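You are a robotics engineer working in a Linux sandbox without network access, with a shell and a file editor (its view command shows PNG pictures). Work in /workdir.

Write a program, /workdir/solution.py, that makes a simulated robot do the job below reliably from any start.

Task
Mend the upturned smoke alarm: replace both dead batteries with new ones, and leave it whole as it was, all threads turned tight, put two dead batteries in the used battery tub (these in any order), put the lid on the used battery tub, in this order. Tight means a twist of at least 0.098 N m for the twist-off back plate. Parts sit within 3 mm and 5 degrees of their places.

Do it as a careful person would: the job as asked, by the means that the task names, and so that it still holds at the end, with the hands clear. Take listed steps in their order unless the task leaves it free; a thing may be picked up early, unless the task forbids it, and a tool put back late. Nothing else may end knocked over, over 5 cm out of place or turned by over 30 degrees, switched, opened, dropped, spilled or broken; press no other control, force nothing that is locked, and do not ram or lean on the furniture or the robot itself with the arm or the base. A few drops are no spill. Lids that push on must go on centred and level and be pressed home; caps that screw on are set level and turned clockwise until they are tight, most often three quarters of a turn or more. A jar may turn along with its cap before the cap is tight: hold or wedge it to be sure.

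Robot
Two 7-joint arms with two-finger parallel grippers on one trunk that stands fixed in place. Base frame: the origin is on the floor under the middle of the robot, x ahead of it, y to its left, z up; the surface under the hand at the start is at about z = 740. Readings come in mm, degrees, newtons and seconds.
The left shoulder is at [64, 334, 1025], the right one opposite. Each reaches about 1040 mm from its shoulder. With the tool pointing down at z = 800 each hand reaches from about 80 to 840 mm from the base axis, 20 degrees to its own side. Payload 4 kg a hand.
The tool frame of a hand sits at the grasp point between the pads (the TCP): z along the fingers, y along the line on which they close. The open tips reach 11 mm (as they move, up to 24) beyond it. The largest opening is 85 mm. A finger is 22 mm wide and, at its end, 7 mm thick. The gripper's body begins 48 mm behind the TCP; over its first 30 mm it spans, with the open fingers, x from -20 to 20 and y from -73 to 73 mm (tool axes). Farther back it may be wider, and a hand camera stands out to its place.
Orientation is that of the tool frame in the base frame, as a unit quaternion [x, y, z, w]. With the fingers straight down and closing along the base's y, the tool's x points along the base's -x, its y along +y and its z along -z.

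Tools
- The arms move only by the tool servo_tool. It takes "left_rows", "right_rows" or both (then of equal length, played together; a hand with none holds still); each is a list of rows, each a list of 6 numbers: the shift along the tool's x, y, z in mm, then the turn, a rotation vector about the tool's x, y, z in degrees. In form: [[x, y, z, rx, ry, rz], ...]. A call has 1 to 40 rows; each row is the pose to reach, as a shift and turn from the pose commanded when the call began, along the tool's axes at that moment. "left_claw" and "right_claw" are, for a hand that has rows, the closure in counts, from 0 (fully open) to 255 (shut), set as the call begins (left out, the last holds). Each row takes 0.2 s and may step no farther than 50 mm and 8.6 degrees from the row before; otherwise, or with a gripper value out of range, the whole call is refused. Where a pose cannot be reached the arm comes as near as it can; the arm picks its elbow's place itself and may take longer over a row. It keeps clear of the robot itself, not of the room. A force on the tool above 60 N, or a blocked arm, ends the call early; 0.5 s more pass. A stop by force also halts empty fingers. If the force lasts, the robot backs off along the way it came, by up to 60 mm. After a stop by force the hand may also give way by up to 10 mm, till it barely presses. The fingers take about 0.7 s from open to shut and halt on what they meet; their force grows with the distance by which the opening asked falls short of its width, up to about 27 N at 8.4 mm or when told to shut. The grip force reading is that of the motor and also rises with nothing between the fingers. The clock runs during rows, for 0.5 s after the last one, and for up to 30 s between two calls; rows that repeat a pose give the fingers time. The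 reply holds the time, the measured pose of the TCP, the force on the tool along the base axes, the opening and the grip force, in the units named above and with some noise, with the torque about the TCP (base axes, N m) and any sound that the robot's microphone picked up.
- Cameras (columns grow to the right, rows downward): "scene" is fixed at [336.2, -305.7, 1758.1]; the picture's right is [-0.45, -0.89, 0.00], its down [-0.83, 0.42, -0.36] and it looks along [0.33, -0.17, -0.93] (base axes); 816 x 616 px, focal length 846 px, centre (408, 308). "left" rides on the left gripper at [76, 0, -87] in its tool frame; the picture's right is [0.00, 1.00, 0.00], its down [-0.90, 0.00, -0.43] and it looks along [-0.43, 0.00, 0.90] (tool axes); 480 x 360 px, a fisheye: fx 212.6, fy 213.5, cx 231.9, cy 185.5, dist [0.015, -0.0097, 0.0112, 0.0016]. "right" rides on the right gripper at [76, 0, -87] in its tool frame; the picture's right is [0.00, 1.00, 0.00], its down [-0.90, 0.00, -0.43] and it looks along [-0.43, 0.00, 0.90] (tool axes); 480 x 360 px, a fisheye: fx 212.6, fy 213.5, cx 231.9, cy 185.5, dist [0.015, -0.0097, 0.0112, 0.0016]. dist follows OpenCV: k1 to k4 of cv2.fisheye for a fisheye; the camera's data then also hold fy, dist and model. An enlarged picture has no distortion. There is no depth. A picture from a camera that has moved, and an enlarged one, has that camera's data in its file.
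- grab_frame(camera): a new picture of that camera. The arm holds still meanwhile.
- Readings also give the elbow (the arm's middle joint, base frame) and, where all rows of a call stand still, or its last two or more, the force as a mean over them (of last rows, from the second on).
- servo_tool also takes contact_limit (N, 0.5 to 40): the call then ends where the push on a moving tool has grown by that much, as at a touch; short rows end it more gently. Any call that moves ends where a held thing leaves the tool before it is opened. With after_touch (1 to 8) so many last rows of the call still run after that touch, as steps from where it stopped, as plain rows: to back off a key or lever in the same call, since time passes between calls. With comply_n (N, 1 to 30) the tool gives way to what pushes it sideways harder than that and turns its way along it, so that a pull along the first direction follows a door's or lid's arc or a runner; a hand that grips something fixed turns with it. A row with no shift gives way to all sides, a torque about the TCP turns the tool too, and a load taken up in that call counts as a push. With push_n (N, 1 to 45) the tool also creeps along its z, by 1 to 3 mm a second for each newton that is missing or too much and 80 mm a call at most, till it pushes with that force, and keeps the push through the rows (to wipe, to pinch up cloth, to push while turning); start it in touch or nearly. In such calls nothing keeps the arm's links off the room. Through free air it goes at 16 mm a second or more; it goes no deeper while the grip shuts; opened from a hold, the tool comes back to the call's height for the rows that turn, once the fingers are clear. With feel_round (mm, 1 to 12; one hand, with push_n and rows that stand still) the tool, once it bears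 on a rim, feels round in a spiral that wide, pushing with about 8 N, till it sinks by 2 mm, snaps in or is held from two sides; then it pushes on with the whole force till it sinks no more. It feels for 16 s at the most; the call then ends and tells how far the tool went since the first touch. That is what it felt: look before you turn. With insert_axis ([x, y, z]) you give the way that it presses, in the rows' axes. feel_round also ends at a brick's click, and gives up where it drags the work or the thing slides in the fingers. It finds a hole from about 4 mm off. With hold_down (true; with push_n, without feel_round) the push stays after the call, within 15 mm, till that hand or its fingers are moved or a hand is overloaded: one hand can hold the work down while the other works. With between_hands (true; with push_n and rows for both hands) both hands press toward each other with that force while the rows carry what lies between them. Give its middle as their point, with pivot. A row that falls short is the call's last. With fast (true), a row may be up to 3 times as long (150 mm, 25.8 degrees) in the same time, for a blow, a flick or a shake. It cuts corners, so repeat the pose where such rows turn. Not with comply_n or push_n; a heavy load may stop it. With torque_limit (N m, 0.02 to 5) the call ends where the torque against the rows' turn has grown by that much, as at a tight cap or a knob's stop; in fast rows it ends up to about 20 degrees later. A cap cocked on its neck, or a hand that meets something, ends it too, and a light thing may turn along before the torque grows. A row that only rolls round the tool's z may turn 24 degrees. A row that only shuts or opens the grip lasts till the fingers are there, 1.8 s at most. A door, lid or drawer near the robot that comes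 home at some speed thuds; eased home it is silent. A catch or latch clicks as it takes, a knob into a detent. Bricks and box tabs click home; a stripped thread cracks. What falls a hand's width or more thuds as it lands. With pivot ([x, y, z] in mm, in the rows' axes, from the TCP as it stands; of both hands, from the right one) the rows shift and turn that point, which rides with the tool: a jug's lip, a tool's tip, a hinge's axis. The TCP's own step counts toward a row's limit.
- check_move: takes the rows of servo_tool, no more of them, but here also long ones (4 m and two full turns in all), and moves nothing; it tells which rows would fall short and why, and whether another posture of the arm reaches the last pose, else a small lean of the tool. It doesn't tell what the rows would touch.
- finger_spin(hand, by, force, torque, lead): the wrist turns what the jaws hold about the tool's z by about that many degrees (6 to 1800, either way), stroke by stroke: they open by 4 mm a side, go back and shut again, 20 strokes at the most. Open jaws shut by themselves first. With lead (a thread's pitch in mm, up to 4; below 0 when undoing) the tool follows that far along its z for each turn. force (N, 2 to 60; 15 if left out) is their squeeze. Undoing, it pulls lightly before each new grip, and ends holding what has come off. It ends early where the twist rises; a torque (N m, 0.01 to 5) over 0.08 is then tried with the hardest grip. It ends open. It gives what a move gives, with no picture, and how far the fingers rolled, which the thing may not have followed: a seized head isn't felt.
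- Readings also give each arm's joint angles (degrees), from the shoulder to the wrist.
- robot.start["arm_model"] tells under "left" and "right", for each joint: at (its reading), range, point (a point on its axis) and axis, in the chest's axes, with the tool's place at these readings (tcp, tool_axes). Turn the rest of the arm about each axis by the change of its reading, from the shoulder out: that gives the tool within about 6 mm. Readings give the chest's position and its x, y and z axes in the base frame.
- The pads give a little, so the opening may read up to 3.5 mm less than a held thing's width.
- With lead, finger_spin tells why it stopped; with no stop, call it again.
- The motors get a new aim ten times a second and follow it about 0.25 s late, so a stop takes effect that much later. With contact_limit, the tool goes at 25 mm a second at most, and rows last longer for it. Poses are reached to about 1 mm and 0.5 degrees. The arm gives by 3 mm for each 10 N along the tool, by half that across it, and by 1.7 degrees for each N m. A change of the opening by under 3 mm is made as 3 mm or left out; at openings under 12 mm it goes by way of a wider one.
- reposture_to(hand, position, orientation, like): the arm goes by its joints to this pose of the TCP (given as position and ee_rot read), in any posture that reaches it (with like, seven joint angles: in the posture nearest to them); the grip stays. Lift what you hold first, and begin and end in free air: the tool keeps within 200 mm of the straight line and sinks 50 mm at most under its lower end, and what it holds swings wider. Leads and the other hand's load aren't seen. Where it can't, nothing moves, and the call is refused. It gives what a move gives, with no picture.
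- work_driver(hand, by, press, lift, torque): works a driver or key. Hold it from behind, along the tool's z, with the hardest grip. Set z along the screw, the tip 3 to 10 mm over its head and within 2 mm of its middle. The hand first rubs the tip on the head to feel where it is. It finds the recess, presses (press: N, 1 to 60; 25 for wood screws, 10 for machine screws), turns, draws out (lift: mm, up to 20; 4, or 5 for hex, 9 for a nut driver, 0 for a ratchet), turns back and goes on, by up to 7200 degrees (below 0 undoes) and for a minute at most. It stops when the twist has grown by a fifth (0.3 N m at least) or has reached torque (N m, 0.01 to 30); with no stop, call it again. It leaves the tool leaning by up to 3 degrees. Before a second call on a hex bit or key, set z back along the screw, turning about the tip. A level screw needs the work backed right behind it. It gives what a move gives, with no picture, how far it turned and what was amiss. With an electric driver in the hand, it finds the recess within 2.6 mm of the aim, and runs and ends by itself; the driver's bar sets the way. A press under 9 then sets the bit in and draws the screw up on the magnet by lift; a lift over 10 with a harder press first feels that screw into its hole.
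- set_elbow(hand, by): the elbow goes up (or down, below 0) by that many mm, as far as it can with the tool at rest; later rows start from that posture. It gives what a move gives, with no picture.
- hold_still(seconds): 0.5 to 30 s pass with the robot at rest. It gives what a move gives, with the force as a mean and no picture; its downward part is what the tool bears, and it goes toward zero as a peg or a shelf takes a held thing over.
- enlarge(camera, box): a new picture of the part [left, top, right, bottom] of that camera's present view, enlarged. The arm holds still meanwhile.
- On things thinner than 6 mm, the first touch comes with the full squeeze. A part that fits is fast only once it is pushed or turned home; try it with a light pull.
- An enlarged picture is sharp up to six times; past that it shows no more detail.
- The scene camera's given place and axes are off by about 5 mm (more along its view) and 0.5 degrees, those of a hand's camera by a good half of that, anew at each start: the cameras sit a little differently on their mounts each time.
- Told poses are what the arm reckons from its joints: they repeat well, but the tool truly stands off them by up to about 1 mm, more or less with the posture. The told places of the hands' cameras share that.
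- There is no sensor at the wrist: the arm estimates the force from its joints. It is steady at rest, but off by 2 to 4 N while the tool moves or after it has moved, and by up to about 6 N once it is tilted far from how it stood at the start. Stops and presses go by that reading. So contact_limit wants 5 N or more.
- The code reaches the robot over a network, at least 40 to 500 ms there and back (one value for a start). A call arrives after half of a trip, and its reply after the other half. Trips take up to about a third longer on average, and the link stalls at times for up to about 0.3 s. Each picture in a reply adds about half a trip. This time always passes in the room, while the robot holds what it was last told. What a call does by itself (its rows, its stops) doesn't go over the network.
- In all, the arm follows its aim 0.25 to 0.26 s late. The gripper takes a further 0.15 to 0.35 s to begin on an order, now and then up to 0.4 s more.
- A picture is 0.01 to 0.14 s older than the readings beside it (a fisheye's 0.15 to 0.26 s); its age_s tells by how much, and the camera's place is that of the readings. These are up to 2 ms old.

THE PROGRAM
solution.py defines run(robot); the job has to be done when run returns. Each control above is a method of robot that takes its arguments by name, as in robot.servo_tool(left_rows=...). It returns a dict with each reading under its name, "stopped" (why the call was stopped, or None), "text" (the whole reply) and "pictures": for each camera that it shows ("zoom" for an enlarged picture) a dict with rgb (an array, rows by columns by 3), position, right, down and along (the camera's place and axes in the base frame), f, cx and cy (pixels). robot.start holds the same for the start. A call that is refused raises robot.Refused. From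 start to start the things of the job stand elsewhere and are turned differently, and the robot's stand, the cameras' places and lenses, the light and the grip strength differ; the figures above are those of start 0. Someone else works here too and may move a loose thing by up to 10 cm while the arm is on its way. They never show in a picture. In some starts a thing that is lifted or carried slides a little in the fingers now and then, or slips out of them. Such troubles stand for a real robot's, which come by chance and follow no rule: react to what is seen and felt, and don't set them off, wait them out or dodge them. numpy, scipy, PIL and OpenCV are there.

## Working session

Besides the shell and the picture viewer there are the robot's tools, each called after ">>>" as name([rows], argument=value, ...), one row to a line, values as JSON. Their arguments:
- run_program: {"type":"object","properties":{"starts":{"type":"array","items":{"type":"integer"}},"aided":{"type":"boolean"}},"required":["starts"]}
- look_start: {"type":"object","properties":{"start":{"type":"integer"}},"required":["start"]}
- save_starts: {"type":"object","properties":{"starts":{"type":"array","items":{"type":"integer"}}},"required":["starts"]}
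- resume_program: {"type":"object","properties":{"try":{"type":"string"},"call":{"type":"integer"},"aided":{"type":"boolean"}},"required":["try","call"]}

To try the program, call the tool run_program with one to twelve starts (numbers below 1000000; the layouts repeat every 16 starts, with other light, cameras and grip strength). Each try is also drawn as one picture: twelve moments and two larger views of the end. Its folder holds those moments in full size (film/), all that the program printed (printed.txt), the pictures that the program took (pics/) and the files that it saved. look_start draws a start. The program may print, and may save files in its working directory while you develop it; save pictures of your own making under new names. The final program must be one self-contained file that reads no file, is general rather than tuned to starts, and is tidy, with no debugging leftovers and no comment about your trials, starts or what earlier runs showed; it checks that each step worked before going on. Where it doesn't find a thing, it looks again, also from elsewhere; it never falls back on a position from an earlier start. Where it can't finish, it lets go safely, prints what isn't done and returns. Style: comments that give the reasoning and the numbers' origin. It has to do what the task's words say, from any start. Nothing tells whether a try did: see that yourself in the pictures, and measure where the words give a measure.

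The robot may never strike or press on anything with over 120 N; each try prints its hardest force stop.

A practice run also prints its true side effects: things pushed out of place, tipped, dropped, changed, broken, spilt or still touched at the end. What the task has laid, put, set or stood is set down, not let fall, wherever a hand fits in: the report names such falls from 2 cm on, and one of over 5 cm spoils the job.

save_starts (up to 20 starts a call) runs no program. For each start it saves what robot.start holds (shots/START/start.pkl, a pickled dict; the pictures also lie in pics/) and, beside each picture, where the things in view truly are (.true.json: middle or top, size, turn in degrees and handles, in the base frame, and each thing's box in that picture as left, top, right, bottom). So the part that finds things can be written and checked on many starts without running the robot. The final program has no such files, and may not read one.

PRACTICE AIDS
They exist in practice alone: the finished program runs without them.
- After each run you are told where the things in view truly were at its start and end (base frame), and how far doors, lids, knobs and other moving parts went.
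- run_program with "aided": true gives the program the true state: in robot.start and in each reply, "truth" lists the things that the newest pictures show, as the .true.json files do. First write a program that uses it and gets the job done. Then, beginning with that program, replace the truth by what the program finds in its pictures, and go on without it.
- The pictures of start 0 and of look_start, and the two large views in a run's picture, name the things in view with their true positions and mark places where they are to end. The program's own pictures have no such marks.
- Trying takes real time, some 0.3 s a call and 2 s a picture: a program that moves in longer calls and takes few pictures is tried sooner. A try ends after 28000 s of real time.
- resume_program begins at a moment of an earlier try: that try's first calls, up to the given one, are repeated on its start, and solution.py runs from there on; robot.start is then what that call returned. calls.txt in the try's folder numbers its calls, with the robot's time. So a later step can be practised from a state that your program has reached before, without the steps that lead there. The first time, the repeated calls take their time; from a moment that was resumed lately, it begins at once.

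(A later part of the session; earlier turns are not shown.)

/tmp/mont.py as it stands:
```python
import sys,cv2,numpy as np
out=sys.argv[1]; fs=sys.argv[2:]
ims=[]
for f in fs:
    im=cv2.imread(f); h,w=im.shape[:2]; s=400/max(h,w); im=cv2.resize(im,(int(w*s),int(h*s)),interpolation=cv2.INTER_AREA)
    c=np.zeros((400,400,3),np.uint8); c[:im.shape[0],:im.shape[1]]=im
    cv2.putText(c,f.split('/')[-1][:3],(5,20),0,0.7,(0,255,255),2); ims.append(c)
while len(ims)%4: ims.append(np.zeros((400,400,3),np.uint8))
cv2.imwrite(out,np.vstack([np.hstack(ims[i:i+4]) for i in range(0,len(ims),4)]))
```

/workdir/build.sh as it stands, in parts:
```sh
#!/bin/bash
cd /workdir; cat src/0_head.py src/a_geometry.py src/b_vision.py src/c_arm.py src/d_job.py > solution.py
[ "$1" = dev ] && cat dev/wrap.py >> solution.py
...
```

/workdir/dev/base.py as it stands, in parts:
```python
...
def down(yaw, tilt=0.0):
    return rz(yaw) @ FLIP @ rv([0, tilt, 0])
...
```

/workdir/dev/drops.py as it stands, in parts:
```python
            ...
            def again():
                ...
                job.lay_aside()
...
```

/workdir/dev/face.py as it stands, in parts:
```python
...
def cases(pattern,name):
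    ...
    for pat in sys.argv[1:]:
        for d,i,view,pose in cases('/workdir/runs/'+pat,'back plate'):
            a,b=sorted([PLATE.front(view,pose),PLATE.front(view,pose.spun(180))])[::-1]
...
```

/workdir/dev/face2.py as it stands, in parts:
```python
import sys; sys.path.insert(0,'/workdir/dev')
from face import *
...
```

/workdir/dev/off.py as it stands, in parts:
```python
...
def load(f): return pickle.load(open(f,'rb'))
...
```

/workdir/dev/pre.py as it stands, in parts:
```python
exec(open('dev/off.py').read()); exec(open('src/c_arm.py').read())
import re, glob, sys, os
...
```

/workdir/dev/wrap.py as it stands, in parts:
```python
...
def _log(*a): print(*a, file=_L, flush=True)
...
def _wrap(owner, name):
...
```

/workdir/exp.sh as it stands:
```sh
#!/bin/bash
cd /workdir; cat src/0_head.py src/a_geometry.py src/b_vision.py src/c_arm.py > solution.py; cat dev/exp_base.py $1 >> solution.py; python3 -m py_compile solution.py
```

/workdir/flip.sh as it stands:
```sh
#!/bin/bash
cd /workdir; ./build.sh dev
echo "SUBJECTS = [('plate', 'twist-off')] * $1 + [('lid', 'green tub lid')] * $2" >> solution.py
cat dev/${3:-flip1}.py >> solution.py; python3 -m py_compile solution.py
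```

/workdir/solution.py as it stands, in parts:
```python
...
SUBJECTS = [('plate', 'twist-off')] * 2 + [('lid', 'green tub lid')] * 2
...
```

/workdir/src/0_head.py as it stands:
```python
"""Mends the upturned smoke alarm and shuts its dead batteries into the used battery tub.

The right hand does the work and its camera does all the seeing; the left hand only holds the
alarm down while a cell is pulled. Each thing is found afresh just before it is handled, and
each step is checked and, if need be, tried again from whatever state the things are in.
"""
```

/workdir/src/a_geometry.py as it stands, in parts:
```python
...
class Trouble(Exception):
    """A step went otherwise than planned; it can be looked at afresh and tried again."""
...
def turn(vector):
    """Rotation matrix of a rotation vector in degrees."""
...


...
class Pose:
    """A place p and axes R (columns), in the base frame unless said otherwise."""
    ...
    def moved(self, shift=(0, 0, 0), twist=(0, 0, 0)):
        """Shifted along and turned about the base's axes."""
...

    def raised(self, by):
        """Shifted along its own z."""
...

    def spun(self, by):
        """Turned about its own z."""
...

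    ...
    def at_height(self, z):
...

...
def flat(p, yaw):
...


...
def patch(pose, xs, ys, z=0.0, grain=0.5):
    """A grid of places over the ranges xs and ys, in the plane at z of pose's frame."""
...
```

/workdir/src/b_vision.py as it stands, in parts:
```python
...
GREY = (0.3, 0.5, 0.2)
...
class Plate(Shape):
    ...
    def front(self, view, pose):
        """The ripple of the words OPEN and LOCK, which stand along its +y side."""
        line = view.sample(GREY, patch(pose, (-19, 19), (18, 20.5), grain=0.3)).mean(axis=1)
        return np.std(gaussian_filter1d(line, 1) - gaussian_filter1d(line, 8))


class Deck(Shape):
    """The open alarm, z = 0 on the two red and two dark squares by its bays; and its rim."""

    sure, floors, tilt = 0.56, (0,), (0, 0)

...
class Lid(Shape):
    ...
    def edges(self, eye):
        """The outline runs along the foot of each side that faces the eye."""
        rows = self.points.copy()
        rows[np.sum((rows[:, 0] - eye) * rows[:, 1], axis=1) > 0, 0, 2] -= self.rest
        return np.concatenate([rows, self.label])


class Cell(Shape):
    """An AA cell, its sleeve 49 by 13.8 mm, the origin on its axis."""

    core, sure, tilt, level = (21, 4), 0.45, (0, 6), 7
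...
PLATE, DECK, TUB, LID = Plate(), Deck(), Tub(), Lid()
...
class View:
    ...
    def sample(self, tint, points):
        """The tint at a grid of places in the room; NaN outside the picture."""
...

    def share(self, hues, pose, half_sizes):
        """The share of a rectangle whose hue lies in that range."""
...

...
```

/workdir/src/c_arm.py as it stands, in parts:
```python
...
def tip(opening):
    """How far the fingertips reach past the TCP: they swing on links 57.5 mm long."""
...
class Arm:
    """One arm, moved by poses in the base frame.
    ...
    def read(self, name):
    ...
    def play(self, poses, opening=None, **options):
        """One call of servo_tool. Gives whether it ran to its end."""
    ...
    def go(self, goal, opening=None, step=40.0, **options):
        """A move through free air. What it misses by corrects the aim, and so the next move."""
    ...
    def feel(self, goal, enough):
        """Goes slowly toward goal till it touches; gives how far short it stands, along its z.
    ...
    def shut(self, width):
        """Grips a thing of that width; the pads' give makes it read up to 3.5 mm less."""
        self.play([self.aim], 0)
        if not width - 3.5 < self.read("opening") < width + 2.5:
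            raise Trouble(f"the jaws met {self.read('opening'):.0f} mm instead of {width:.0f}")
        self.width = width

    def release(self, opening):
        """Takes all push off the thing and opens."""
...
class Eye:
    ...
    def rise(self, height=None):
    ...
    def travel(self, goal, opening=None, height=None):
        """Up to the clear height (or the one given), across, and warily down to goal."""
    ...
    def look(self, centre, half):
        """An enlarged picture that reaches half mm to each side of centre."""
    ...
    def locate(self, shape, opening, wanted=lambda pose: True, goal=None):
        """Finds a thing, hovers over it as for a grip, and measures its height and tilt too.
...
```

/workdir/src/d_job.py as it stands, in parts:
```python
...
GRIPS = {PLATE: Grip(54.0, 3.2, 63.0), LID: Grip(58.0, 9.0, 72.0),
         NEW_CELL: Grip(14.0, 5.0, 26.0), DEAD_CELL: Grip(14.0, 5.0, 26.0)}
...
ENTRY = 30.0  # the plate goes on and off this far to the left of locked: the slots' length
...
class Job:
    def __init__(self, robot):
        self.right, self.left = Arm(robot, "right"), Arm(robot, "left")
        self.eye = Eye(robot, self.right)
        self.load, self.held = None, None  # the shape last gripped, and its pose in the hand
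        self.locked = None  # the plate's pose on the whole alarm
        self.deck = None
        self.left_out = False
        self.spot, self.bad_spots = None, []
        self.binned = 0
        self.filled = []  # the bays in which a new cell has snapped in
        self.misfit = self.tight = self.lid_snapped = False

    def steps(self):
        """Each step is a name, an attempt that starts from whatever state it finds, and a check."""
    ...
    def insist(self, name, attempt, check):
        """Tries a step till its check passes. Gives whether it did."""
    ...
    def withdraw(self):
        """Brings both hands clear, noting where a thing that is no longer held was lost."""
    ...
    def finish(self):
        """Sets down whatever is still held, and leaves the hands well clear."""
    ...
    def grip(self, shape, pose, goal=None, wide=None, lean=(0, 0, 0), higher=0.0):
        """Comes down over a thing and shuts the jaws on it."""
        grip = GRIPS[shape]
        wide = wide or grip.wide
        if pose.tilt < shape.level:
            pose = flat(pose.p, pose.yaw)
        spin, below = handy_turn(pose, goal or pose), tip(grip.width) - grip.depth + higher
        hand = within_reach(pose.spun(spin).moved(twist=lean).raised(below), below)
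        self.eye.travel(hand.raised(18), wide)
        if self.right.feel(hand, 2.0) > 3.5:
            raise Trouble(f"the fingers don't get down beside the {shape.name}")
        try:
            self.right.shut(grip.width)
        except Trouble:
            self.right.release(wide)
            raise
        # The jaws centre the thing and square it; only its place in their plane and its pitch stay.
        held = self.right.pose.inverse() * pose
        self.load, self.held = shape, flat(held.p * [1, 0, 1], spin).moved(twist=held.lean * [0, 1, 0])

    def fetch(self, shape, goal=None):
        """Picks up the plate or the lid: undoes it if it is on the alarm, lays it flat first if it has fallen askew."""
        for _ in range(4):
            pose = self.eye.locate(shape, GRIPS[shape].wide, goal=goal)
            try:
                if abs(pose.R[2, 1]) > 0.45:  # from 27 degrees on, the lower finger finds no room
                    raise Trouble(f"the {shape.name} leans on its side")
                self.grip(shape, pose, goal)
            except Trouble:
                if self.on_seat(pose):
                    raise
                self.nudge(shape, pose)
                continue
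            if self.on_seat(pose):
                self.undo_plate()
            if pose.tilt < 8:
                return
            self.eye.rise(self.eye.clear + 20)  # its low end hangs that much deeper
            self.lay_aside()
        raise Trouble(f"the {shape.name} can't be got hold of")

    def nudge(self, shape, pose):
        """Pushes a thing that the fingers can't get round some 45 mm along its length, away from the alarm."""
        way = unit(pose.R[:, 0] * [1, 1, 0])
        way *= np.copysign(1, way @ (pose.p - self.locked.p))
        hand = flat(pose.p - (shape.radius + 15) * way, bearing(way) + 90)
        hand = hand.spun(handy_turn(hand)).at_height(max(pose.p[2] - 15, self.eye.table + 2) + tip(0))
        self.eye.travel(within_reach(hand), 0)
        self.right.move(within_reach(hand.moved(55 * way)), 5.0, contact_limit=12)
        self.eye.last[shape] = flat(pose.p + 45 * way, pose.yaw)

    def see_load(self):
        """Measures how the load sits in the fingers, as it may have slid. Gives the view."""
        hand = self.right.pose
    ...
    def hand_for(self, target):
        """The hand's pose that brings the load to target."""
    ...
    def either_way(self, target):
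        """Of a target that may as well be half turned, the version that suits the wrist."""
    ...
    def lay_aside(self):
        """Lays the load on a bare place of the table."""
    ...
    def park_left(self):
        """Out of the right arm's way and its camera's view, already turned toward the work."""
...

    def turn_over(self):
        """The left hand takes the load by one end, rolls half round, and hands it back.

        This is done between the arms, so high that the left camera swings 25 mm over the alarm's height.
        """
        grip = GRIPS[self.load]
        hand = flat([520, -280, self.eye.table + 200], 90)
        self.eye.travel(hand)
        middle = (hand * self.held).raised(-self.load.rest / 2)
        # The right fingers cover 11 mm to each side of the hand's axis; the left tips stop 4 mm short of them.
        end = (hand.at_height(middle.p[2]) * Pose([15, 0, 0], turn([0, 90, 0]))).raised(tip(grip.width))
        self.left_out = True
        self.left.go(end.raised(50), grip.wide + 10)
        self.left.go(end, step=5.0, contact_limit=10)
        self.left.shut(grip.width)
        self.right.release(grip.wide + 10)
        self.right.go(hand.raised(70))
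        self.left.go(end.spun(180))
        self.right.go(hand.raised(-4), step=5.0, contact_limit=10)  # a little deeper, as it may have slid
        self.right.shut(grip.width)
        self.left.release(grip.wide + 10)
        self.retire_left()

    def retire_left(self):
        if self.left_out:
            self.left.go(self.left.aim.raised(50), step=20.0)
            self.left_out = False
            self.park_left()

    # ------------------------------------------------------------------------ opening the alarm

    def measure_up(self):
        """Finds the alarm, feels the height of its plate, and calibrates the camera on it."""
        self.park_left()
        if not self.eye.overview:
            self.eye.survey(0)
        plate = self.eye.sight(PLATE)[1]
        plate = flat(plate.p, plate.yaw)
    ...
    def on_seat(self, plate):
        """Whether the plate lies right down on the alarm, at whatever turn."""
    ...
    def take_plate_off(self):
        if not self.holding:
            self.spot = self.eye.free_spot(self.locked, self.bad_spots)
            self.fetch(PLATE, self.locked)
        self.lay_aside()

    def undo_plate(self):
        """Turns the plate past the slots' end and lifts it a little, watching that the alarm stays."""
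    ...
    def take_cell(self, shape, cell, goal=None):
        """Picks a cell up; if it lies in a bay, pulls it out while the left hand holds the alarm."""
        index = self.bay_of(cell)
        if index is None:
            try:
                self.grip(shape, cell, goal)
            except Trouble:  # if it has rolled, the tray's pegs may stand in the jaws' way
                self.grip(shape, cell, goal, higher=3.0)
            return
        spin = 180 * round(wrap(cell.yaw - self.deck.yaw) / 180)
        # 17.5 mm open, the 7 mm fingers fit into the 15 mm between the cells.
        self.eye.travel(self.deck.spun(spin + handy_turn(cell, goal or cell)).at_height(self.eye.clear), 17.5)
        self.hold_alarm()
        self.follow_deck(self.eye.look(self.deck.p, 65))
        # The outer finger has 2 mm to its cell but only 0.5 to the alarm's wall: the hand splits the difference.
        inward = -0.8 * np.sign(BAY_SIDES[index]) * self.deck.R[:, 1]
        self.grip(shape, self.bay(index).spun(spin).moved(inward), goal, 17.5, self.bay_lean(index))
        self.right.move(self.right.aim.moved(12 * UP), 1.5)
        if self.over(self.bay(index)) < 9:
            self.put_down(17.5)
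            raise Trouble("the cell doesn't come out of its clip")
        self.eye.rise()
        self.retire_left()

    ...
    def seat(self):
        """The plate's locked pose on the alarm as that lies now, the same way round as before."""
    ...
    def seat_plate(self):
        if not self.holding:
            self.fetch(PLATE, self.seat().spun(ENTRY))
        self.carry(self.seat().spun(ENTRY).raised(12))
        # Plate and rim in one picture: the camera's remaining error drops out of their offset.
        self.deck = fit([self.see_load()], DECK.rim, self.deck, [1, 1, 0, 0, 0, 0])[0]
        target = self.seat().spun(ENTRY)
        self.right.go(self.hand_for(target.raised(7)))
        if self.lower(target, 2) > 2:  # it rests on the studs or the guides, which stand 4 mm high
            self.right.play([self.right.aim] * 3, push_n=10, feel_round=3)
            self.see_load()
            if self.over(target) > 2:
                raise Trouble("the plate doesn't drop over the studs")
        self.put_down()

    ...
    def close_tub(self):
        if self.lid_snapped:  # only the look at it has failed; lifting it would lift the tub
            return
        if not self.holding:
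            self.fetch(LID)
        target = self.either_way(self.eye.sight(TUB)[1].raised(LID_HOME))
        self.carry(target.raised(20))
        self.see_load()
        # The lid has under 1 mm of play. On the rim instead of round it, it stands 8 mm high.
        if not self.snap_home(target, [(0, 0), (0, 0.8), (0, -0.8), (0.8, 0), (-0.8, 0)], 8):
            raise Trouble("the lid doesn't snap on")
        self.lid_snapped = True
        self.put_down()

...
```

View /tmp/m1.png

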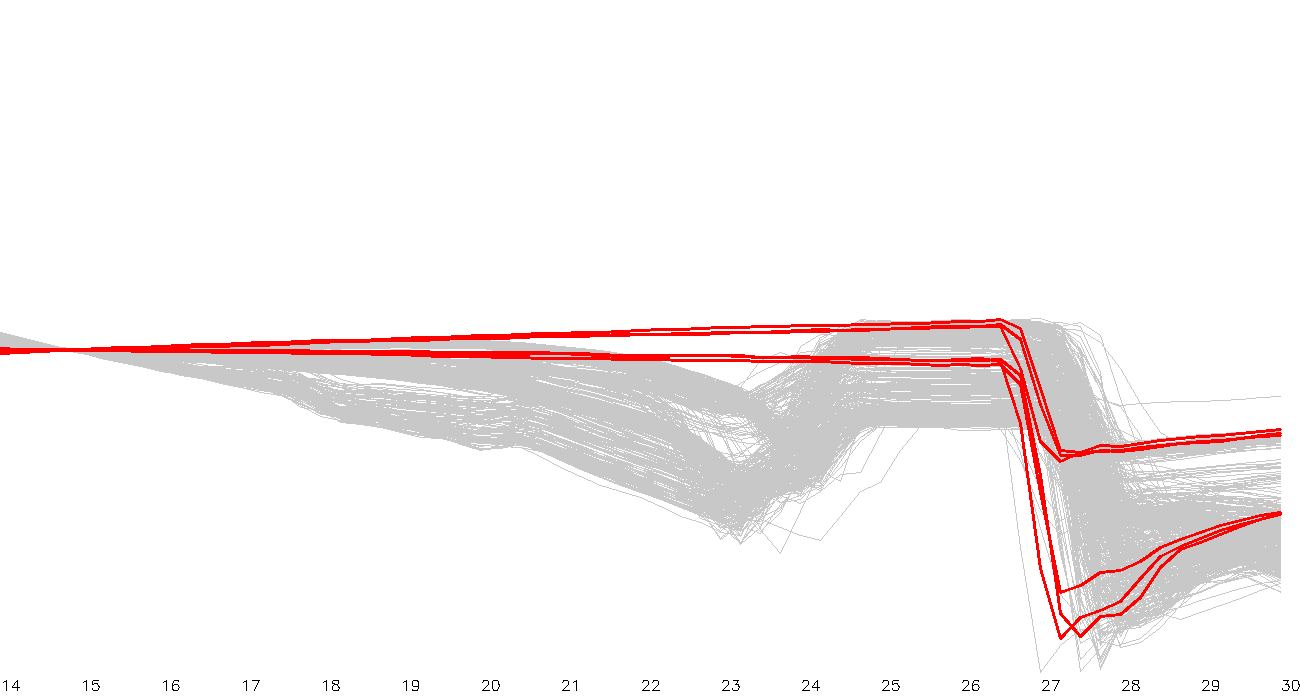

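```bash
cd /workdir; python3 - <<'E'
def sub(p,a,b):
    s=open(p).read(); assert s.count(a)==1,(p,a,s.count(a)); open(p,'w').write(s.replace(a,b))
V='src/b_vision.py'; A='src/c_arm.py'; J='src/d_job.py'
sub(V,'''        return np.std(gaussian_filter1d(line, 1) - gaussian_filter1d(line, 8))
''','''        return np.std(gaussian_filter1d(line, 1) - gaussian_filter1d(line, 8))

    def face_up(self, view, pose):
        """Only the top has ribs, from 24 mm out: about 0.25 lighter than the shade at their feet."""
        lines = [view.sample(GREY, patch(pose.spun(spin), (-25, 25), (21, 25))).mean(axis=0) for spin in (0, 180)]
        return np.mean([line[-1] - line.min() for line in lines]) > 0.08
''')
sub(V,'''        return np.concatenate([rows, self.label])
''','''        return np.concatenate([rows, self.label])

    def face_up(self, view, pose):
        """Its hollow side is green where the top has the label."""
        return view.share(self.hues, pose, (28, 8)) < 0.5
''')
sub(A,'''        """Grips a thing of that width; the pads' give makes it read up to 3.5 mm less."""
        self.play([self.aim], 0)
        if not width - 3.5 < self.read("opening") < width + 2.5:
            raise Trouble(f"the jaws met {self.read('opening'):.0f} mm instead of {width:.0f}")
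        self.width = width
''','''        """Grips a thing of that width, or else opens again. The pads' give makes it read up to 3.5 mm less."""
        before = float(self.read("opening"))
        try:
            self.play([self.aim], 0)
            if not width - 3.5 < self.read("opening") < width + 2.5:
                raise Trouble(f"the jaws met {self.read('opening'):.0f} mm instead of {width:.0f}")
        except Trouble:
            self.release(before)
            raise
        self.width = width
''')
sub(J,'''        grip = GRIPS[shape]
        wide = wide or grip.wide
''','''        grip = GRIPS[shape]
''')
sub(J,'''        self.eye.travel(hand.raised(18), wide)
''','''        self.eye.travel(hand.raised(18), wide or grip.wide)
''')
sub(J,'''        try:
            self.right.shut(grip.width)
        except Trouble:
            self.right.release(wide)
            raise
''','''        self.right.shut(grip.width)
''')
s=open(J).read()
a=s.index('    def fetch('); b=s.index('    def nudge(')
s=s[:a]+'''    def fetch(self, shape, goal=None):
        """Gets the plate or the lid into the hand. One that has fallen amiss is first laid down aright."""
        for _ in range(6):
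            if not self.holding:
                self.pick_up(shape, goal)
            if self.holding:
                if not self.amiss:
                    return
                self.eye.rise(self.eye.clear + 20)  # its low end may hang that much deeper
                self.lay_aside()
        raise Trouble(f"the {shape.name} can't be got hold of")

    def pick_up(self, shape, goal):
        """Grips the plate or the lid, and undoes it or turns it over as needed; or just nudges it free."""
        pose = self.eye.locate(shape, GRIPS[shape].wide, goal=goal)
        level = pose.tilt < 8
        face_down = level and not shape.face_up(self.eye.look(pose.p, shape.radius + 25), pose)
        self.amiss = face_down or not level
        try:
            if abs(pose.R[2, 1]) > 0.45:  # from 27 degrees on, the lower finger finds no room
                raise Trouble(f"the {shape.name} leans on its side")
            self.grip(shape, pose, goal)
        except Trouble:
            if self.on_seat(pose):
                raise
            self.nudge(shape, pose)
            return
        if self.on_seat(pose):
            self.undo_plate()
        if face_down:
            self.turn_over()

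'''+s[b:]
a=s.index('    def turn_over('); b=s.index('    # ------------------------------------------------------------------------ opening the alarm')
s=s[:a]+'''    def turn_over(self):
        """The left hand takes the load by one end, rolls half round, and hands it back.

        This is done where both arms reach well, so high that the left camera swings clear of all on
        the table. Starting 30 degrees into the roll keeps the left wrist off its limit.
        """
        width, wide = GRIPS[self.load].width, GRIPS[self.load].wide + 10
        place = flat([480, -280, self.eye.table + 180], 90) * Pose([0, 0, 0], turn([30, 0, 0]))
        hand = self.hand_for(self.either_way(place))
        # The right fingers cover 11 mm to each side of the load's middle; the left tips stop 4 mm short of them.
        end = (place * Pose([15, 0, -self.load.rest / 2], turn([0, 90, 0]))).raised(tip(width))
        self.eye.travel(hand)
        self.left_out = True
        self.left.go(end.raised(50), wide)
        self.left.go(end, step=5.0, contact_limit=10)
        self.left.shut(width)
        self.right.release(wide)
        self.right.go(hand.raised(60))
        self.left.go(end.spun(180))
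        self.right.go(hand.raised(-4), step=5.0, contact_limit=10)  # a little deeper, as it may have slid
        self.right.shut(width)
        self.left.release(wide)
        self.retire_left()

    def retire_left(self):
        if self.left.width:  # a handover has failed: the load is let down, its far end first
            self.left.feel(self.left.aim.at_height(self.eye.table).moved(twist=-self.left.aim.lean / 2), 200)
            self.left.release(85)
        if self.left_out:
            self.left.go(self.left.aim.raised(50), step=20.0)
            self.left_out = False
            self.park_left()

'''+s[b:]
open(J,'w').write(s)
sub(J,'''        self.load, self.held = None, None  # the shape last gripped, and its pose in the hand
''','''        self.load, self.held = None, None  # the shape last gripped, and its pose in the hand
        self.amiss = False  # the load was found askew or face down
''')
sub(J,'''        if not self.holding:
            self.fetch(PLATE, self.seat().spun(ENTRY))
''','''        self.fetch(PLATE, self.seat().spun(ENTRY))
''')
sub(J,'''        if not self.holding:
            self.fetch(LID)
''','''        self.fetch(LID)
''')
sub('src/0_head.py','''the left hand only holds the
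alarm down while a cell is pulled. Each thing is found afresh just before it is handled, and
each step is checked and, if need be, tried again from whatever state the things are in.''','''the left hand holds the
alarm down while a cell is pulled, and helps to turn over a plate or lid that has fallen face
down. Each thing is found afresh just before it is handled, and each step is checked and, if
need be, tried again from whatever state the things are in.''')
E
cat > dev/face3.py <<'E'
import sys; sys.path.insert(0,'/workdir/dev')
from face import *
for name in ('back plate','lid'):
    R=[]
    for pat in sys.argv[1:]:
        for d,i,view,pose in cases('/workdir/runs/'+pat,name):
            if name=='lid': v=view.share(LID.hues,pose,(28,8))
            else: v=np.mean([l[-1]-l.min() for l in [view.sample(GREY, patch(pose.spun(spin), (-25, 25), (21, 25))).mean(axis=0) for spin in (0, 180)]])
            R.append((round(v,3),d[:3]+d[9:],i,round(pose.p[2]),round(pose.tilt)))
    R.sort(reverse=name=='lid'); print(name,len(R),'median',R[len(R)//2][0]); print([r for r in R if (r[0]>0.05 if name=='lid' else r[0]<0.17)])
E
python3 dev/face3.py '03[0-9]_*' '04[0-9]_*'
cat > dev/flip2.py <<'E'

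# ======================================================================== DEV ONLY: lay it face down, let fetch put it right
def _truth(job, name):
    t = [t for t in _S['truth'] or [] if name in t['name']]
    return t and (t[0]['centre'], t[0]['tilt'])
_wrap(Job, 'turn_over'); _wrap(Job, 'pick_up')
_play = Arm.play
def _pl(self, *a, **k):
    try: return _play(self, *a, **k)
    finally:
        if self.side == 'left': _log('        joints', self.read('joint angles'), 'elbow', self.read('elbow'))
Arm.play = _pl
def _run(robot):
    job = Job(robot); steps = job.steps()
    for s in steps[:2]: job.insist(*s)
    for shape, name in SUBJECTS:
        shape = dict(plate=PLATE, lid=LID)[shape]
        try:
            job.fetch(shape); job.turn_over(); job.lay_aside()
        except Trouble as e:
            print('SETUP TROUBLE', e); job.withdraw()
        done = []
        ok = job.insist('recover', lambda: (job.fetch(shape), job.lay_aside(), done.append(1)), lambda: bool(done))
        p = job.eye.locate(shape, GRIPS[shape].wide)
        print(name, ok, shape.face_up(job.eye.look(p.p, 80), p), round(p.p[2] - job.eye.table, 1), _truth(job, name))
    job.finish()
E
./flip.sh 2 1 flip2
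```

```text
back plate 266 median 0.296
[(np.float32(0.011), '045141', 25, 748, 0), (np.float32(0.012), '045141', 23, 749, 0), (np.float32(0.015), '045140', 24, 748, 0)]
lid 180 median 0.0
[(1.0, '045141', 33, 751, 1), (1.0, '045141', 31, 751, 1), (1.0, '045140', 35, 752, 0), (1.0, '045140', 33, 752, 1), (1.0, '03897', 93, 751, 1), (1.0, '03897', 89, 772, 30), (1.0, '03897', 79, 751, 0), (1.0, '03897', 74, 786, 1), (1.0, '03897', 70, 751, 1), (1.0, '03897', 65, 752, 1), (1.0, '03897', 61, 770, 26), (1.0, '03897', 55, 751, 1), (1.0, '03897', 50, 750, 0), (1.0, '03897', 45, 751, 0), (1.0, '03897', 43, 751, 0), (1.0, '03897', 39, 751, 1), (1.0, '03897', 34, 786, 1), (1.0, '03897', 30, 751, 1), (1.0, '03897', 25, 751, 1), (1.0, '03894', 88, 751, 1), (1.0, '03894', 83, 751, 1), (1.0, '03894', 79, 752, 2), (1.0, '03894', 74, 752, 1), (1.0, '03894', 30, 752, 1), (1.0, '03894', 25, 751, 2)]
1437 solution.py
```

>>> run_program(starts=[142,143,144,145,146,147], aided=true)

```text
start 142: the program ran to its end; ended at 779 s after 383 calls; force stops 0; side effects: none; picture: runs/046_start142/film.png
truly, at the start (base frame, mm): fresh battery middle [550.0, -503.0, 751.0], turned -114.0 degrees; fresh battery middle [593.0, -523.0, 751.0], turned 66.0 degrees; twist-off back plate middle [700.0, -420.0, 795.0], turned -90.0 degrees; used battery tub top [540.0, -256.0, 744.0], turned 78.0 degrees; used battery tub middle [540.0, -256.0, 758.0], turned 78.0 degrees; small clear tray middle [571.0, -513.0, 746.0], turned -114.0 degrees; upturned smoke alarm middle [700.0, -420.0, 771.0], turned -90.0 degrees; white terminal plug middle [596.0, 11.0, 756.0], turned -90.0 degrees; orange terminal plug middle [596.0, -41.0, 756.0], turned -90.0 degrees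; blue terminal plug middle [596.0, 63.0, 756.0], turned -90.0 degrees; yellow terminal plug middle [596.0, -93.0, 756.0], turned -90.0 degrees; grey relay middle [654.0, 11.0, 758.0], turned -90.0 degrees; red fuse carrier middle [654.0, -41.0, 756.0], turned -90.0 degrees
truly, at the end (base frame, mm): fresh battery middle [550.0, -503.0, 751.0], turned -114.0 degrees; fresh battery middle [593.0, -523.0, 751.0], turned 66.0 degrees; twist-off back plate middle [565.0, -383.0, 744.0], turned -15.0 degrees; dead battery middle [686.0, -420.0, 783.0], turned -89.0 degrees; dead battery middle [715.0, -420.0, 783.0], turned -89.0 degrees; used battery tub top [540.0, -256.0, 744.0], turned 78.0 degrees; used battery tub middle [540.0, -256.0, 758.0], turned 78.0 degrees; green tub lid middle [702.0, -585.0, 745.0], turned -90.0 degrees; upturned smoke alarm middle [700.0, -419.0, 771.0], turned -89.0 degrees; small clear tray middle [571.0, -513.0, 746.0], turned -114.0 degrees; blue terminal plug middle [596.0, 63.0, 756.0], turned -90.0 degrees; white terminal plug middle [596.0, 11.0, 756.0], turned -90.0 degrees; orange terminal plug middle [596.0, -41.0, 756.0], turned -90.0 degrees; battery leaflet middle [971.0, -308.0, 873.0], turned -91.0 degrees; grey relay middle [654.0, 63.0, 758.0], turned -90.0 degrees; grey relay middle [654.0, 11.0, 758.0], turned -90.0 degrees
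twist-off True True 5.5 ([565.0, -383.0, 744.0], 0)
twist-off True True 5.3 ([565.0, -383.0, 744.0], 0)
While trying to recover: the pictures of the lid don't agree
green tub lid True True 11.7 ([702.0, -585.0, 745.0], 0)

start 143: the program ran to its end; ended at 844 s after 379 calls; force stops 0; side effects: none; picture: runs/046_start143/film.png
truly, at the start (base frame, mm): fresh battery middle [558.0, -598.0, 751.0], turned -53.0 degrees; fresh battery middle [596.0, -570.0, 751.0], turned 127.0 degrees; twist-off back plate middle [650.0, -420.0, 795.0], turned -90.0 degrees; dead battery middle [665.0, -421.0, 783.0], turned -90.0 degrees; used battery tub top [500.0, -338.0, 744.0], turned 48.0 degrees; used battery tub middle [500.0, -338.0, 758.0], turned 48.0 degrees; yellow terminal plug middle [546.0, -93.0, 756.0], turned -90.0 degrees; orange terminal plug middle [546.0, -41.0, 756.0], turned -90.0 degrees; white terminal plug middle [546.0, 11.0, 756.0], turned -90.0 degrees; red fuse carrier middle [604.0, -93.0, 756.0], turned -90.0 degrees; red fuse carrier middle [604.0, -41.0, 756.0], turned -90.0 degrees; small clear tray middle [577.0, -584.0, 746.0], turned -53.0 degrees; blue terminal plug middle [546.0, 63.0, 756.0], turned -90.0 degrees; grey relay middle [604.0, 11.0, 758.0], turned -90.0 degrees; grey relay middle [604.0, 63.0, 758.0], turned -90.0 degrees; upturned smoke alarm middle [650.0, -420.0, 771.0], turned -90.0 degrees
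truly, at the end (base frame, mm): fresh battery middle [558.0, -598.0, 751.0], turned -53.0 degrees; fresh battery middle [596.0, -570.0, 751.0], turned 127.0 degrees; twist-off back plate middle [515.0, -457.0, 744.0], turned 15.0 degrees; dead battery middle [635.0, -421.0, 783.0], turned -89.0 degrees; dead battery middle [664.0, -420.0, 783.0], turned -89.0 degrees; used battery tub top [500.0, -338.0, 744.0], turned 48.0 degrees; used battery tub middle [500.0, -338.0, 758.0], turned 48.0 degrees; green tub lid middle [721.0, -541.0, 745.0], turned -60.0 degrees; upturned smoke alarm middle [650.0, -420.0, 771.0], turned -89.0 degrees; battery leaflet middle [914.0, -483.0, 873.0], turned -92.0 degrees; small clear tray middle [577.0, -584.0, 746.0], turned -53.0 degrees; blue terminal plug middle [546.0, 63.0, 756.0], turned -90.0 degrees; white terminal plug middle [546.0, 11.0, 756.0], turned -90.0 degrees; orange terminal plug middle [546.0, -41.0, 756.0], turned -90.0 degrees; grey relay middle [604.0, 63.0, 758.0], turned -90.0 degrees; grey relay middle [604.0, 11.0, 758.0], turned -90.0 degrees
twist-off True True 5.0 ([515.0, -457.0, 744.0], 0)
twist-off True True 5.2 ([515.0, -457.0, 744.0], 0)
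green tub lid True True 11.3 ([721.0, -541.0, 745.0], 0)

start 144: the program ran to its end; ended at 787 s after 405 calls; force stops 0; side effects: none; picture: runs/046_start144/film.png
truly, at the start (base frame, mm): fresh battery middle [664.0, -639.0, 751.0], turned -53.0 degrees; fresh battery middle [702.0, -610.0, 751.0], turned 127.0 degrees; twist-off back plate middle [700.0, -420.0, 795.0], turned -90.0 degrees; dead battery middle [714.0, -421.0, 783.0], turned -90.0 degrees; used battery tub top [693.0, -233.0, 744.0], turned 92.0 degrees; used battery tub middle [693.0, -233.0, 758.0], turned 92.0 degrees; orange terminal plug middle [596.0, -41.0, 756.0], turned -90.0 degrees; white terminal plug middle [596.0, 11.0, 756.0], turned -90.0 degrees; yellow terminal plug middle [596.0, -93.0, 756.0], turned -90.0 degrees; blue terminal plug middle [596.0, 63.0, 756.0], turned -90.0 degrees; red fuse carrier middle [654.0, -41.0, 756.0], turned -90.0 degrees; grey relay middle [654.0, 11.0, 758.0], turned -90.0 degrees; red fuse carrier middle [654.0, -93.0, 756.0], turned -90.0 degrees; grey relay middle [654.0, 63.0, 758.0], turned -90.0 degrees; upturned smoke alarm middle [700.0, -420.0, 771.0], turned -90.0 degrees; dark parts holder middle [695.0, -15.0, 748.0], turned -90.0 degrees
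truly, at the end (base frame, mm): fresh battery middle [664.0, -639.0, 751.0], turned -53.0 degrees; fresh battery middle [702.0, -610.0, 751.0], turned 127.0 degrees; twist-off back plate middle [560.0, -421.0, 744.0], turned 0.0 degrees; dead battery middle [686.0, -421.0, 783.0], turned -89.0 degrees; dead battery middle [715.0, -420.0, 783.0], turned -89.0 degrees; used battery tub top [693.0, -233.0, 744.0], turned 92.0 degrees; used battery tub middle [693.0, -233.0, 758.0], turned 92.0 degrees; green tub lid middle [566.0, -286.0, 745.0], turned -45.0 degrees; upturned smoke alarm middle [700.0, -420.0, 771.0], turned -89.0 degrees; yellow terminal plug middle [596.0, -93.0, 756.0], turned -90.0 degrees; red fuse carrier middle [654.0, -93.0, 756.0], turned -90.0 degrees; wing nut middle [712.0, -93.0, 755.0], turned -90.0 degrees; orange terminal plug middle [596.0, -41.0, 756.0], turned -90.0 degrees; red fuse carrier middle [654.0, -41.0, 756.0], turned -90.0 degrees; brass thumb nut middle [712.0, -41.0, 753.0], turned -90.0 degrees; white terminal plug middle [596.0, 11.0, 756.0], turned -90.0 degrees
twist-off True True 4.9 ([561.0, -420.0, 744.0], 0)
twist-off True True 4.8 ([560.0, -421.0, 744.0], 0)
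green tub lid True True 11.2 ([566.0, -286.0, 745.0], 0)

start 145: the program ran to its end; ended at 900 s after 395 calls; force stops 0; side effects: none; picture: runs/046_start145/film.png
truly, at the start (base frame, mm): fresh battery middle [583.0, -549.0, 751.0], turned -97.0 degrees; fresh battery middle [630.0, -555.0, 751.0], turned 83.0 degrees; twist-off back plate middle [650.0, -420.0, 795.0], turned -90.0 degrees; dead battery middle [664.0, -421.0, 783.0], turned -90.0 degrees; used battery tub top [573.0, -246.0, 744.0], turned -117.0 degrees; used battery tub middle [573.0, -246.0, 758.0], turned -117.0 degrees; yellow terminal plug middle [546.0, -93.0, 756.0], turned -90.0 degrees; orange terminal plug middle [546.0, -41.0, 756.0], turned -90.0 degrees; white terminal plug middle [546.0, 11.0, 756.0], turned -90.0 degrees; red fuse carrier middle [604.0, -93.0, 756.0], turned -90.0 degrees; red fuse carrier middle [604.0, -41.0, 756.0], turned -90.0 degrees; blue terminal plug middle [546.0, 63.0, 756.0], turned -90.0 degrees; grey relay middle [604.0, 11.0, 758.0], turned -90.0 degrees; grey relay middle [604.0, 63.0, 758.0], turned -90.0 degrees; upturned smoke alarm middle [650.0, -420.0, 771.0], turned -90.0 degrees; brass thumb nut middle [662.0, -41.0, 753.0], turned -90.0 degrees
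truly, at the end (base frame, mm): fresh battery middle [583.0, -549.0, 751.0], turned -97.0 degrees; fresh battery middle [630.0, -555.0, 751.0], turned 83.0 degrees; twist-off back plate middle [511.0, -420.0, 744.0], turned 0.0 degrees; dead battery middle [636.0, -421.0, 783.0], turned -89.0 degrees; dead battery middle [665.0, -420.0, 783.0], turned -89.0 degrees; used battery tub top [573.0, -246.0, 744.0], turned -117.0 degrees; used battery tub middle [573.0, -246.0, 758.0], turned -117.0 degrees; green tub lid middle [733.0, -562.0, 745.0], turned -60.0 degrees; small clear tray middle [607.0, -552.0, 746.0], turned -97.0 degrees; upturned smoke alarm middle [650.0, -420.0, 771.0], turned -89.0 degrees; battery leaflet middle [900.0, -367.0, 873.0], turned -89.0 degrees; blue terminal plug middle [546.0, 63.0, 756.0], turned -90.0 degrees; white terminal plug middle [546.0, 11.0, 756.0], turned -90.0 degrees; orange terminal plug middle [546.0, -41.0, 756.0], turned -90.0 degrees; grey relay middle [604.0, 63.0, 758.0], turned -90.0 degrees; grey relay middle [604.0, 11.0, 758.0], turned -90.0 degrees
While trying to recover: it slipped out of the fingers
twist-off True True 4.7 ([511.0, -419.0, 744.0], 0)
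twist-off True True 5.3 ([511.0, -420.0, 744.0], 0)
green tub lid True True 11.1 ([733.0, -562.0, 745.0], 0)

start 146: the program ran to its end; ended at 725 s after 326 calls; force stops 0; side effects: none; picture: runs/046_start146/film.png
truly, at the start (base frame, mm): fresh battery middle [641.0, -591.0, 751.0], turned -106.0 degrees; fresh battery middle [687.0, -604.0, 751.0], turned 74.0 degrees; twist-off back plate middle [750.0, -470.0, 795.0], turned -90.0 degrees; dead battery middle [765.0, -471.0, 783.0], turned -90.0 degrees; used battery tub top [622.0, -466.0, 744.0], turned 0.0 degrees; used battery tub middle [622.0, -466.0, 758.0], turned 0.0 degrees; white terminal plug middle [646.0, -39.0, 756.0], turned -90.0 degrees; blue terminal plug middle [646.0, 13.0, 756.0], turned -90.0 degrees; orange terminal plug middle [646.0, -91.0, 756.0], turned -90.0 degrees; yellow terminal plug middle [646.0, -143.0, 756.0], turned -90.0 degrees; grey relay middle [704.0, -39.0, 758.0], turned -90.0 degrees; grey relay middle [704.0, 13.0, 758.0], turned -90.0 degrees; red fuse carrier middle [704.0, -91.0, 756.0], turned -90.0 degrees; red fuse carrier middle [704.0, -143.0, 756.0], turned -90.0 degrees
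truly, at the end (base frame, mm): fresh battery middle [641.0, -591.0, 751.0], turned -106.0 degrees; fresh battery middle [687.0, -604.0, 751.0], turned 74.0 degrees; twist-off back plate middle [680.0, -349.0, 744.0], turned -59.0 degrees; dead battery middle [736.0, -471.0, 783.0], turned -89.0 degrees; dead battery middle [765.0, -470.0, 783.0], turned -89.0 degrees; used battery tub top [622.0, -466.0, 744.0], turned 0.0 degrees; used battery tub middle [622.0, -466.0, 758.0], turned 0.0 degrees; green tub lid middle [520.0, -533.0, 745.0], turned 15.0 degrees; small clear tray middle [664.0, -598.0, 746.0], turned -106.0 degrees; upturned smoke alarm middle [750.0, -470.0, 771.0], turned -89.0 degrees; blue terminal plug middle [646.0, 13.0, 756.0], turned -90.0 degrees; white terminal plug middle [646.0, -39.0, 756.0], turned -90.0 degrees; orange terminal plug middle [646.0, -91.0, 756.0], turned -90.0 degrees; grey relay middle [704.0, 13.0, 758.0], turned -90.0 degrees; yellow terminal plug middle [646.0, -143.0, 756.0], turned -90.0 degrees
While trying to recover: it slipped out of the fingers
twist-off True True 5.6 ([681.0, -349.0, 744.0], 0)
twist-off True True 5.5 ([680.0, -349.0, 744.0], 0)
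SETUP TROUBLE it slipped out of the fingers
While trying to recover: it slipped out of the fingers
green tub lid True True 12.2 ([520.0, -533.0, 745.0], 0)

start 147: the program ran to its end; ended at 745 s after 380 calls; force stops 0; side effects: none; picture: runs/046_start147/film.png
truly, at the start (base frame, mm): fresh battery middle [628.0, -616.0, 751.0], turned -76.0 degrees; fresh battery middle [674.0, -604.0, 751.0], turned 104.0 degrees; twist-off back plate middle [650.0, -420.0, 795.0], turned -90.0 degrees; used battery tub top [517.0, -431.0, 744.0], turned -148.0 degrees; used battery tub middle [517.0, -431.0, 758.0], turned -148.0 degrees; small clear tray middle [651.0, -610.0, 746.0], turned -76.0 degrees; upturned smoke alarm middle [650.0, -420.0, 771.0], turned -90.0 degrees; orange terminal plug middle [546.0, -41.0, 756.0], turned -90.0 degrees; white terminal plug middle [546.0, 11.0, 756.0], turned -90.0 degrees; yellow terminal plug middle [546.0, -93.0, 756.0], turned -90.0 degrees; blue terminal plug middle [546.0, 63.0, 756.0], turned -90.0 degrees; red fuse carrier middle [604.0, -41.0, 756.0], turned -90.0 degrees; grey relay middle [604.0, 11.0, 758.0], turned -90.0 degrees; red fuse carrier middle [604.0, -93.0, 756.0], turned -90.0 degrees; grey relay middle [604.0, 63.0, 758.0], turned -90.0 degrees; dark parts holder middle [645.0, -15.0, 748.0], turned -90.0 degrees
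truly, at the end (base frame, mm): fresh battery middle [628.0, -616.0, 751.0], turned -76.0 degrees; fresh battery middle [674.0, -604.0, 751.0], turned 104.0 degrees; twist-off back plate middle [551.0, -321.0, 744.0], turned -45.0 degrees; dead battery middle [636.0, -421.0, 783.0], turned -89.0 degrees; dead battery middle [665.0, -421.0, 783.0], turned -89.0 degrees; used battery tub top [517.0, -431.0, 744.0], turned -148.0 degrees; used battery tub middle [517.0, -431.0, 758.0], turned -148.0 degrees; green tub lid middle [552.0, -518.0, 745.0], turned 45.0 degrees; upturned smoke alarm middle [650.0, -420.0, 771.0], turned -89.0 degrees; small clear tray middle [651.0, -610.0, 746.0], turned -76.0 degrees; blue terminal plug middle [546.0, 63.0, 756.0], turned -90.0 degrees; white terminal plug middle [546.0, 11.0, 756.0], turned -90.0 degrees; orange terminal plug middle [546.0, -41.0, 756.0], turned -90.0 degrees; grey relay middle [604.0, 63.0, 758.0], turned -90.0 degrees; battery leaflet middle [881.0, -382.0, 873.0], turned -93.0 degrees; grey relay middle [604.0, 11.0, 758.0], turned -90.0 degrees
twist-off True True 4.9 ([551.0, -321.0, 744.0], 0)
twist-off True True 4.8 ([551.0, -321.0, 744.0], 0)
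green tub lid True True 11.8 ([552.0, -518.0, 745.0], 0)
```

```bash
cd /workdir; for d in runs/046_*; do echo == $d; grep -h "left the tool" -B4 $d/log.txt | grep -v joints | cut -c1-150; done; echo; grep -h joints runs/046_*/log.txt | sed 's/[][]/ /g' | awk '{if($12<mz||!mz)mz=$12; a=$8<0?-$8:$8; if(a>m7)m7=a; if($7<m6||!m6)m6=$7} END{print "min elbow z",mz,"max |j7|",m7,"min j6",m6}'; for d in runs/046_* runs/038_start9[47]; do echo $d $(grep -h "agree lid\|pick lid" $d/log.txt | awk '{printf "%s%s ", ($1=="pick"?"s":"a"), $NF}'); done
```

```text
== runs/046_start142
== runs/046_start143
== runs/046_start144
== runs/046_start145
      #146 t331 r [ 512.1 -419.5  761.9] y-179.7 F [-0.1 -1.1  0. ] Tz 0.15 op 53.9 {'right_claw': 255}  
   held [  0.2   0.  -17.1] y180.0 l[0. 0.]  TRUE d=[-0.1  0.5  0.8] dy=0.3 tilt 0
> lay_aside
> free_spot [ 650.4 -420.1  795.5] y-90.2 l[0. 0.] []
      #147 t333 r [ 512.  -419.5  849.3] y-179.7 F [ 0.  -0.5  0.5] Tz -0.08 op 38.1  (right hand): the held thing left the tool; the comma 
== runs/046_start146
> carry [ 679.7 -349.9  768.6] y120.0 l[0. 0.]
      #128 t288 r [ 634.9 -272.   828.6] y119.9 F [ 0.6 -0.5  1. ] Tz 0.0 op 54.0   
      #129 t290 r [ 680.  -349.7  828.1] y120.0 F [ 0.  -0.4  0.7] Tz -0.04 op 54.0   
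      #130 t292 r [ 679.9 -349.5  828.1] y120.0 F [ 0.1 -0.5  0.7] Tz -0.03 op 54.0   
      #131 t294 r [ 679.5 -349.7  791.4] y120.0 F [-0.6 -0.6 -0.5] Tz -0.08 op 43.2 {'contact_limit': 10} (right hand): the held thing left the tool; 
--
      #275 t616 r [ 767.6 -265.4  761.3] y107.1 F [ 0.1 -1.3  2.6] Tz -0.04 op 57.5 {'right_claw': 255}  
   held [  0.1   0.  -10.9] y0.0 l[ 0.  -0.1]  TRUE d=[-0.4 -1.3  5.4] dy=-179.9 tilt 0
> turn_over
      #276 t618 r [ 767.  -265.1  849.2] y107.1 F [-0.9 -2.3 -0.1] Tz -0.01 op 57.5   
      #277 t622 r [ 485.  -279.8  927.7] y89.9 F [-0.4 -0.1  0.8] Tz -0.03 op 28.5   (right hand): the held thing left the tool; the comm heard: thud
--
      #290 t651 r [ 634.8 -271.8  849.2] y119.7 F [-0.6 -0.7  0.5] Tz 0.04 op 57.5   
      #291 view 57
      #292 t654 r [ 551.3 -273.3  848.4] y135.1 F [ 0.8 -0.8  0.4] Tz 0.08 op 57.5   
      #293 view 58
      #294 t657 r [ 435.9 -544.3  848.7] y-167.5 F [-1.3 -0.6  0.4] Tz -0.14 op 46.8   (right hand): the held thing left the tool; the comm heard: thu
== runs/046_start147

min elbow z 907.9 max |j7| 138.8 min j6 2.2
runs/046_start142 s0.75 a0.87 s0.49 a0.46 s0.49 a0.58 s0.73 a0.85 s0.74 a0.87
runs/046_start143 s0.74 a0.84 s0.49 a0.51 s0.74 a0.79 s0.75 a0.79
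runs/046_start144 s0.73 s0.73 a0.88 s0.50 a0.56 s0.75 a0.85 s0.75 a0.86
runs/046_start145 s0.75 a0.84 s0.49 a0.53 s0.74 a0.82 s0.75 a0.81
runs/046_start146 s0.74 a0.84 s0.72 s0.74 a0.86 s0.70 s0.72 a0.78 s0.72 a0.79
runs/046_start147 s0.75 a0.84 s0.50 a0.53 s0.72 a0.79 s0.71 a0.79
runs/038_start94
runs/038_start97
```

```bash
cd /workdir; python3 /tmp/mont.py /tmp/m1.png $(for i in $(seq 0 15); do echo shots/$i/pics/000_scene.png; done); grep -h joints runs/046_start147/log.txt | head -30
```

```text
        joints [54.7 12.3 23.8 94.6 -5.4 74.1 20.1] elbow [ 118.1  258.1 1435.2]
        joints [  20.1   63.8  -10.6   99.2 -111.8   74.4  137.7] elbow [ 416.   205.1 1211.9]
        joints [  24.6   65.1  -12.3   94.  -115.4   70.2  136.1] elbow [ 409.2  175.9 1203. ]
        joints [  24.6   65.   -12.3   93.9 -115.3   70.2  135.9] elbow [ 408.9  176.  1204.1]
        joints [  11.4   71.4  -34.8   92.8 -105.3   53.3  -14. ] elbow [ 451.2  257.9 1163. ]
        joints [   9.8   72.5  -37.7   93.1 -104.7   50.9  -36.1] elbow [ 455.  268. 1155.]
        joints [   9.8   72.4  -37.7   93.1 -104.7   50.9  -36. ] elbow [ 455.  268. 1155.]
        joints [   9.8   72.4  -37.7   93.1 -104.7   50.9  -36. ] elbow [ 455.1  268.  1156.2]
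        joints [   9.8   72.4  -37.7   93.1 -104.7   50.9  -36. ] elbow [ 455.  268. 1155.]
        joints [   4.4   71.   -36.3   98.3 -101.4   53.7  -35.7] elbow [ 456.   306.  1166.1]
        joints [ 12.6  20.  -15.8 105.6 -38.6  44.9 -17.9] elbow [ 200.   305.  1421.2]
        joints [ 21.2  13.3 -18.1  93.2   4.2  74.2  10.3] elbow [ 151.1  301.  1435.2]
        joints [-12.3 103.2 -83.7  97.5 -35.8   5.9 109.8] elbow [459.  428.3 935.1]
        joints [ -5.2 104.5 -86.6  92.3 -34.8   3.8 109.4] elbow [466.1 378.9 925. ]
        joints [ -5.3 105.1 -87.1  92.6 -34.5   3.  109.6] elbow [465.  379.  920.9]
        joints [ -3.9  94.3 -73.5  93.  -87.4  16.2  -3.9] elbow [477.9 369.1 999.1]
        joints [ -3.6  93.4 -72.2  92.8 -87.1  17.6 -28.2] elbow [ 479.   365.9 1006. ]
        joints [ -3.6  93.3 -72.1  92.8 -86.9  17.7 -28.5] elbow [ 479.   365.9 1006. ]
        joints [ -3.6  93.3 -72.1  92.8 -86.9  17.7 -28.5] elbow [ 479.   366.  1006.9]
        joints [ -3.6  93.3 -72.1  92.8 -86.9  17.7 -28.5] elbow [ 479.1  366.  1005.8]
        joints [-10.   91.8 -69.6  98.1 -83.9  19.9 -31. ] elbow [ 473.   412.1 1018.1]
        joints [ -1.7  22.8 -36.  105.  -26.6  40.5 -28.9] elbow [ 219.  341. 1414.]
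        joints [  6.3  15.7 -38.3  92.8   9.8  74.9   4.1] elbow [ 170.1  325.1 1430.8]
        joints [-12.3 105.4 -86.6  97.7  -0.2   4.3  75.9] elbow [454.8 428.1 919.2]
        joints [ -5.3 105.8 -88.5  92.6   0.3   2.6  75.5] elbow [464.2 378.9 916. ]
        joints [ -5.3 105.8 -88.4  92.6   0.3   2.6  75.5] elbow [464.2 378.9 916. ]
        joints [ -5.  100.  -80.7  92.8 -76.9   8.8  -8.8] elbow [473.1 377.1 957.9]
        joints [ -4.6  97.6 -77.7  92.9 -83.2  11.8 -28.3] elbow [475.9 374.  975.9]
        joints [ -4.6  97.5 -77.6  92.9 -83.1  11.9 -28.3] elbow [475.9 373.9 976. ]
        joints [ -4.6  97.5 -77.6  92.9 -83.1  11.9 -28.3] elbow [475.9 373.9 976. ]
```

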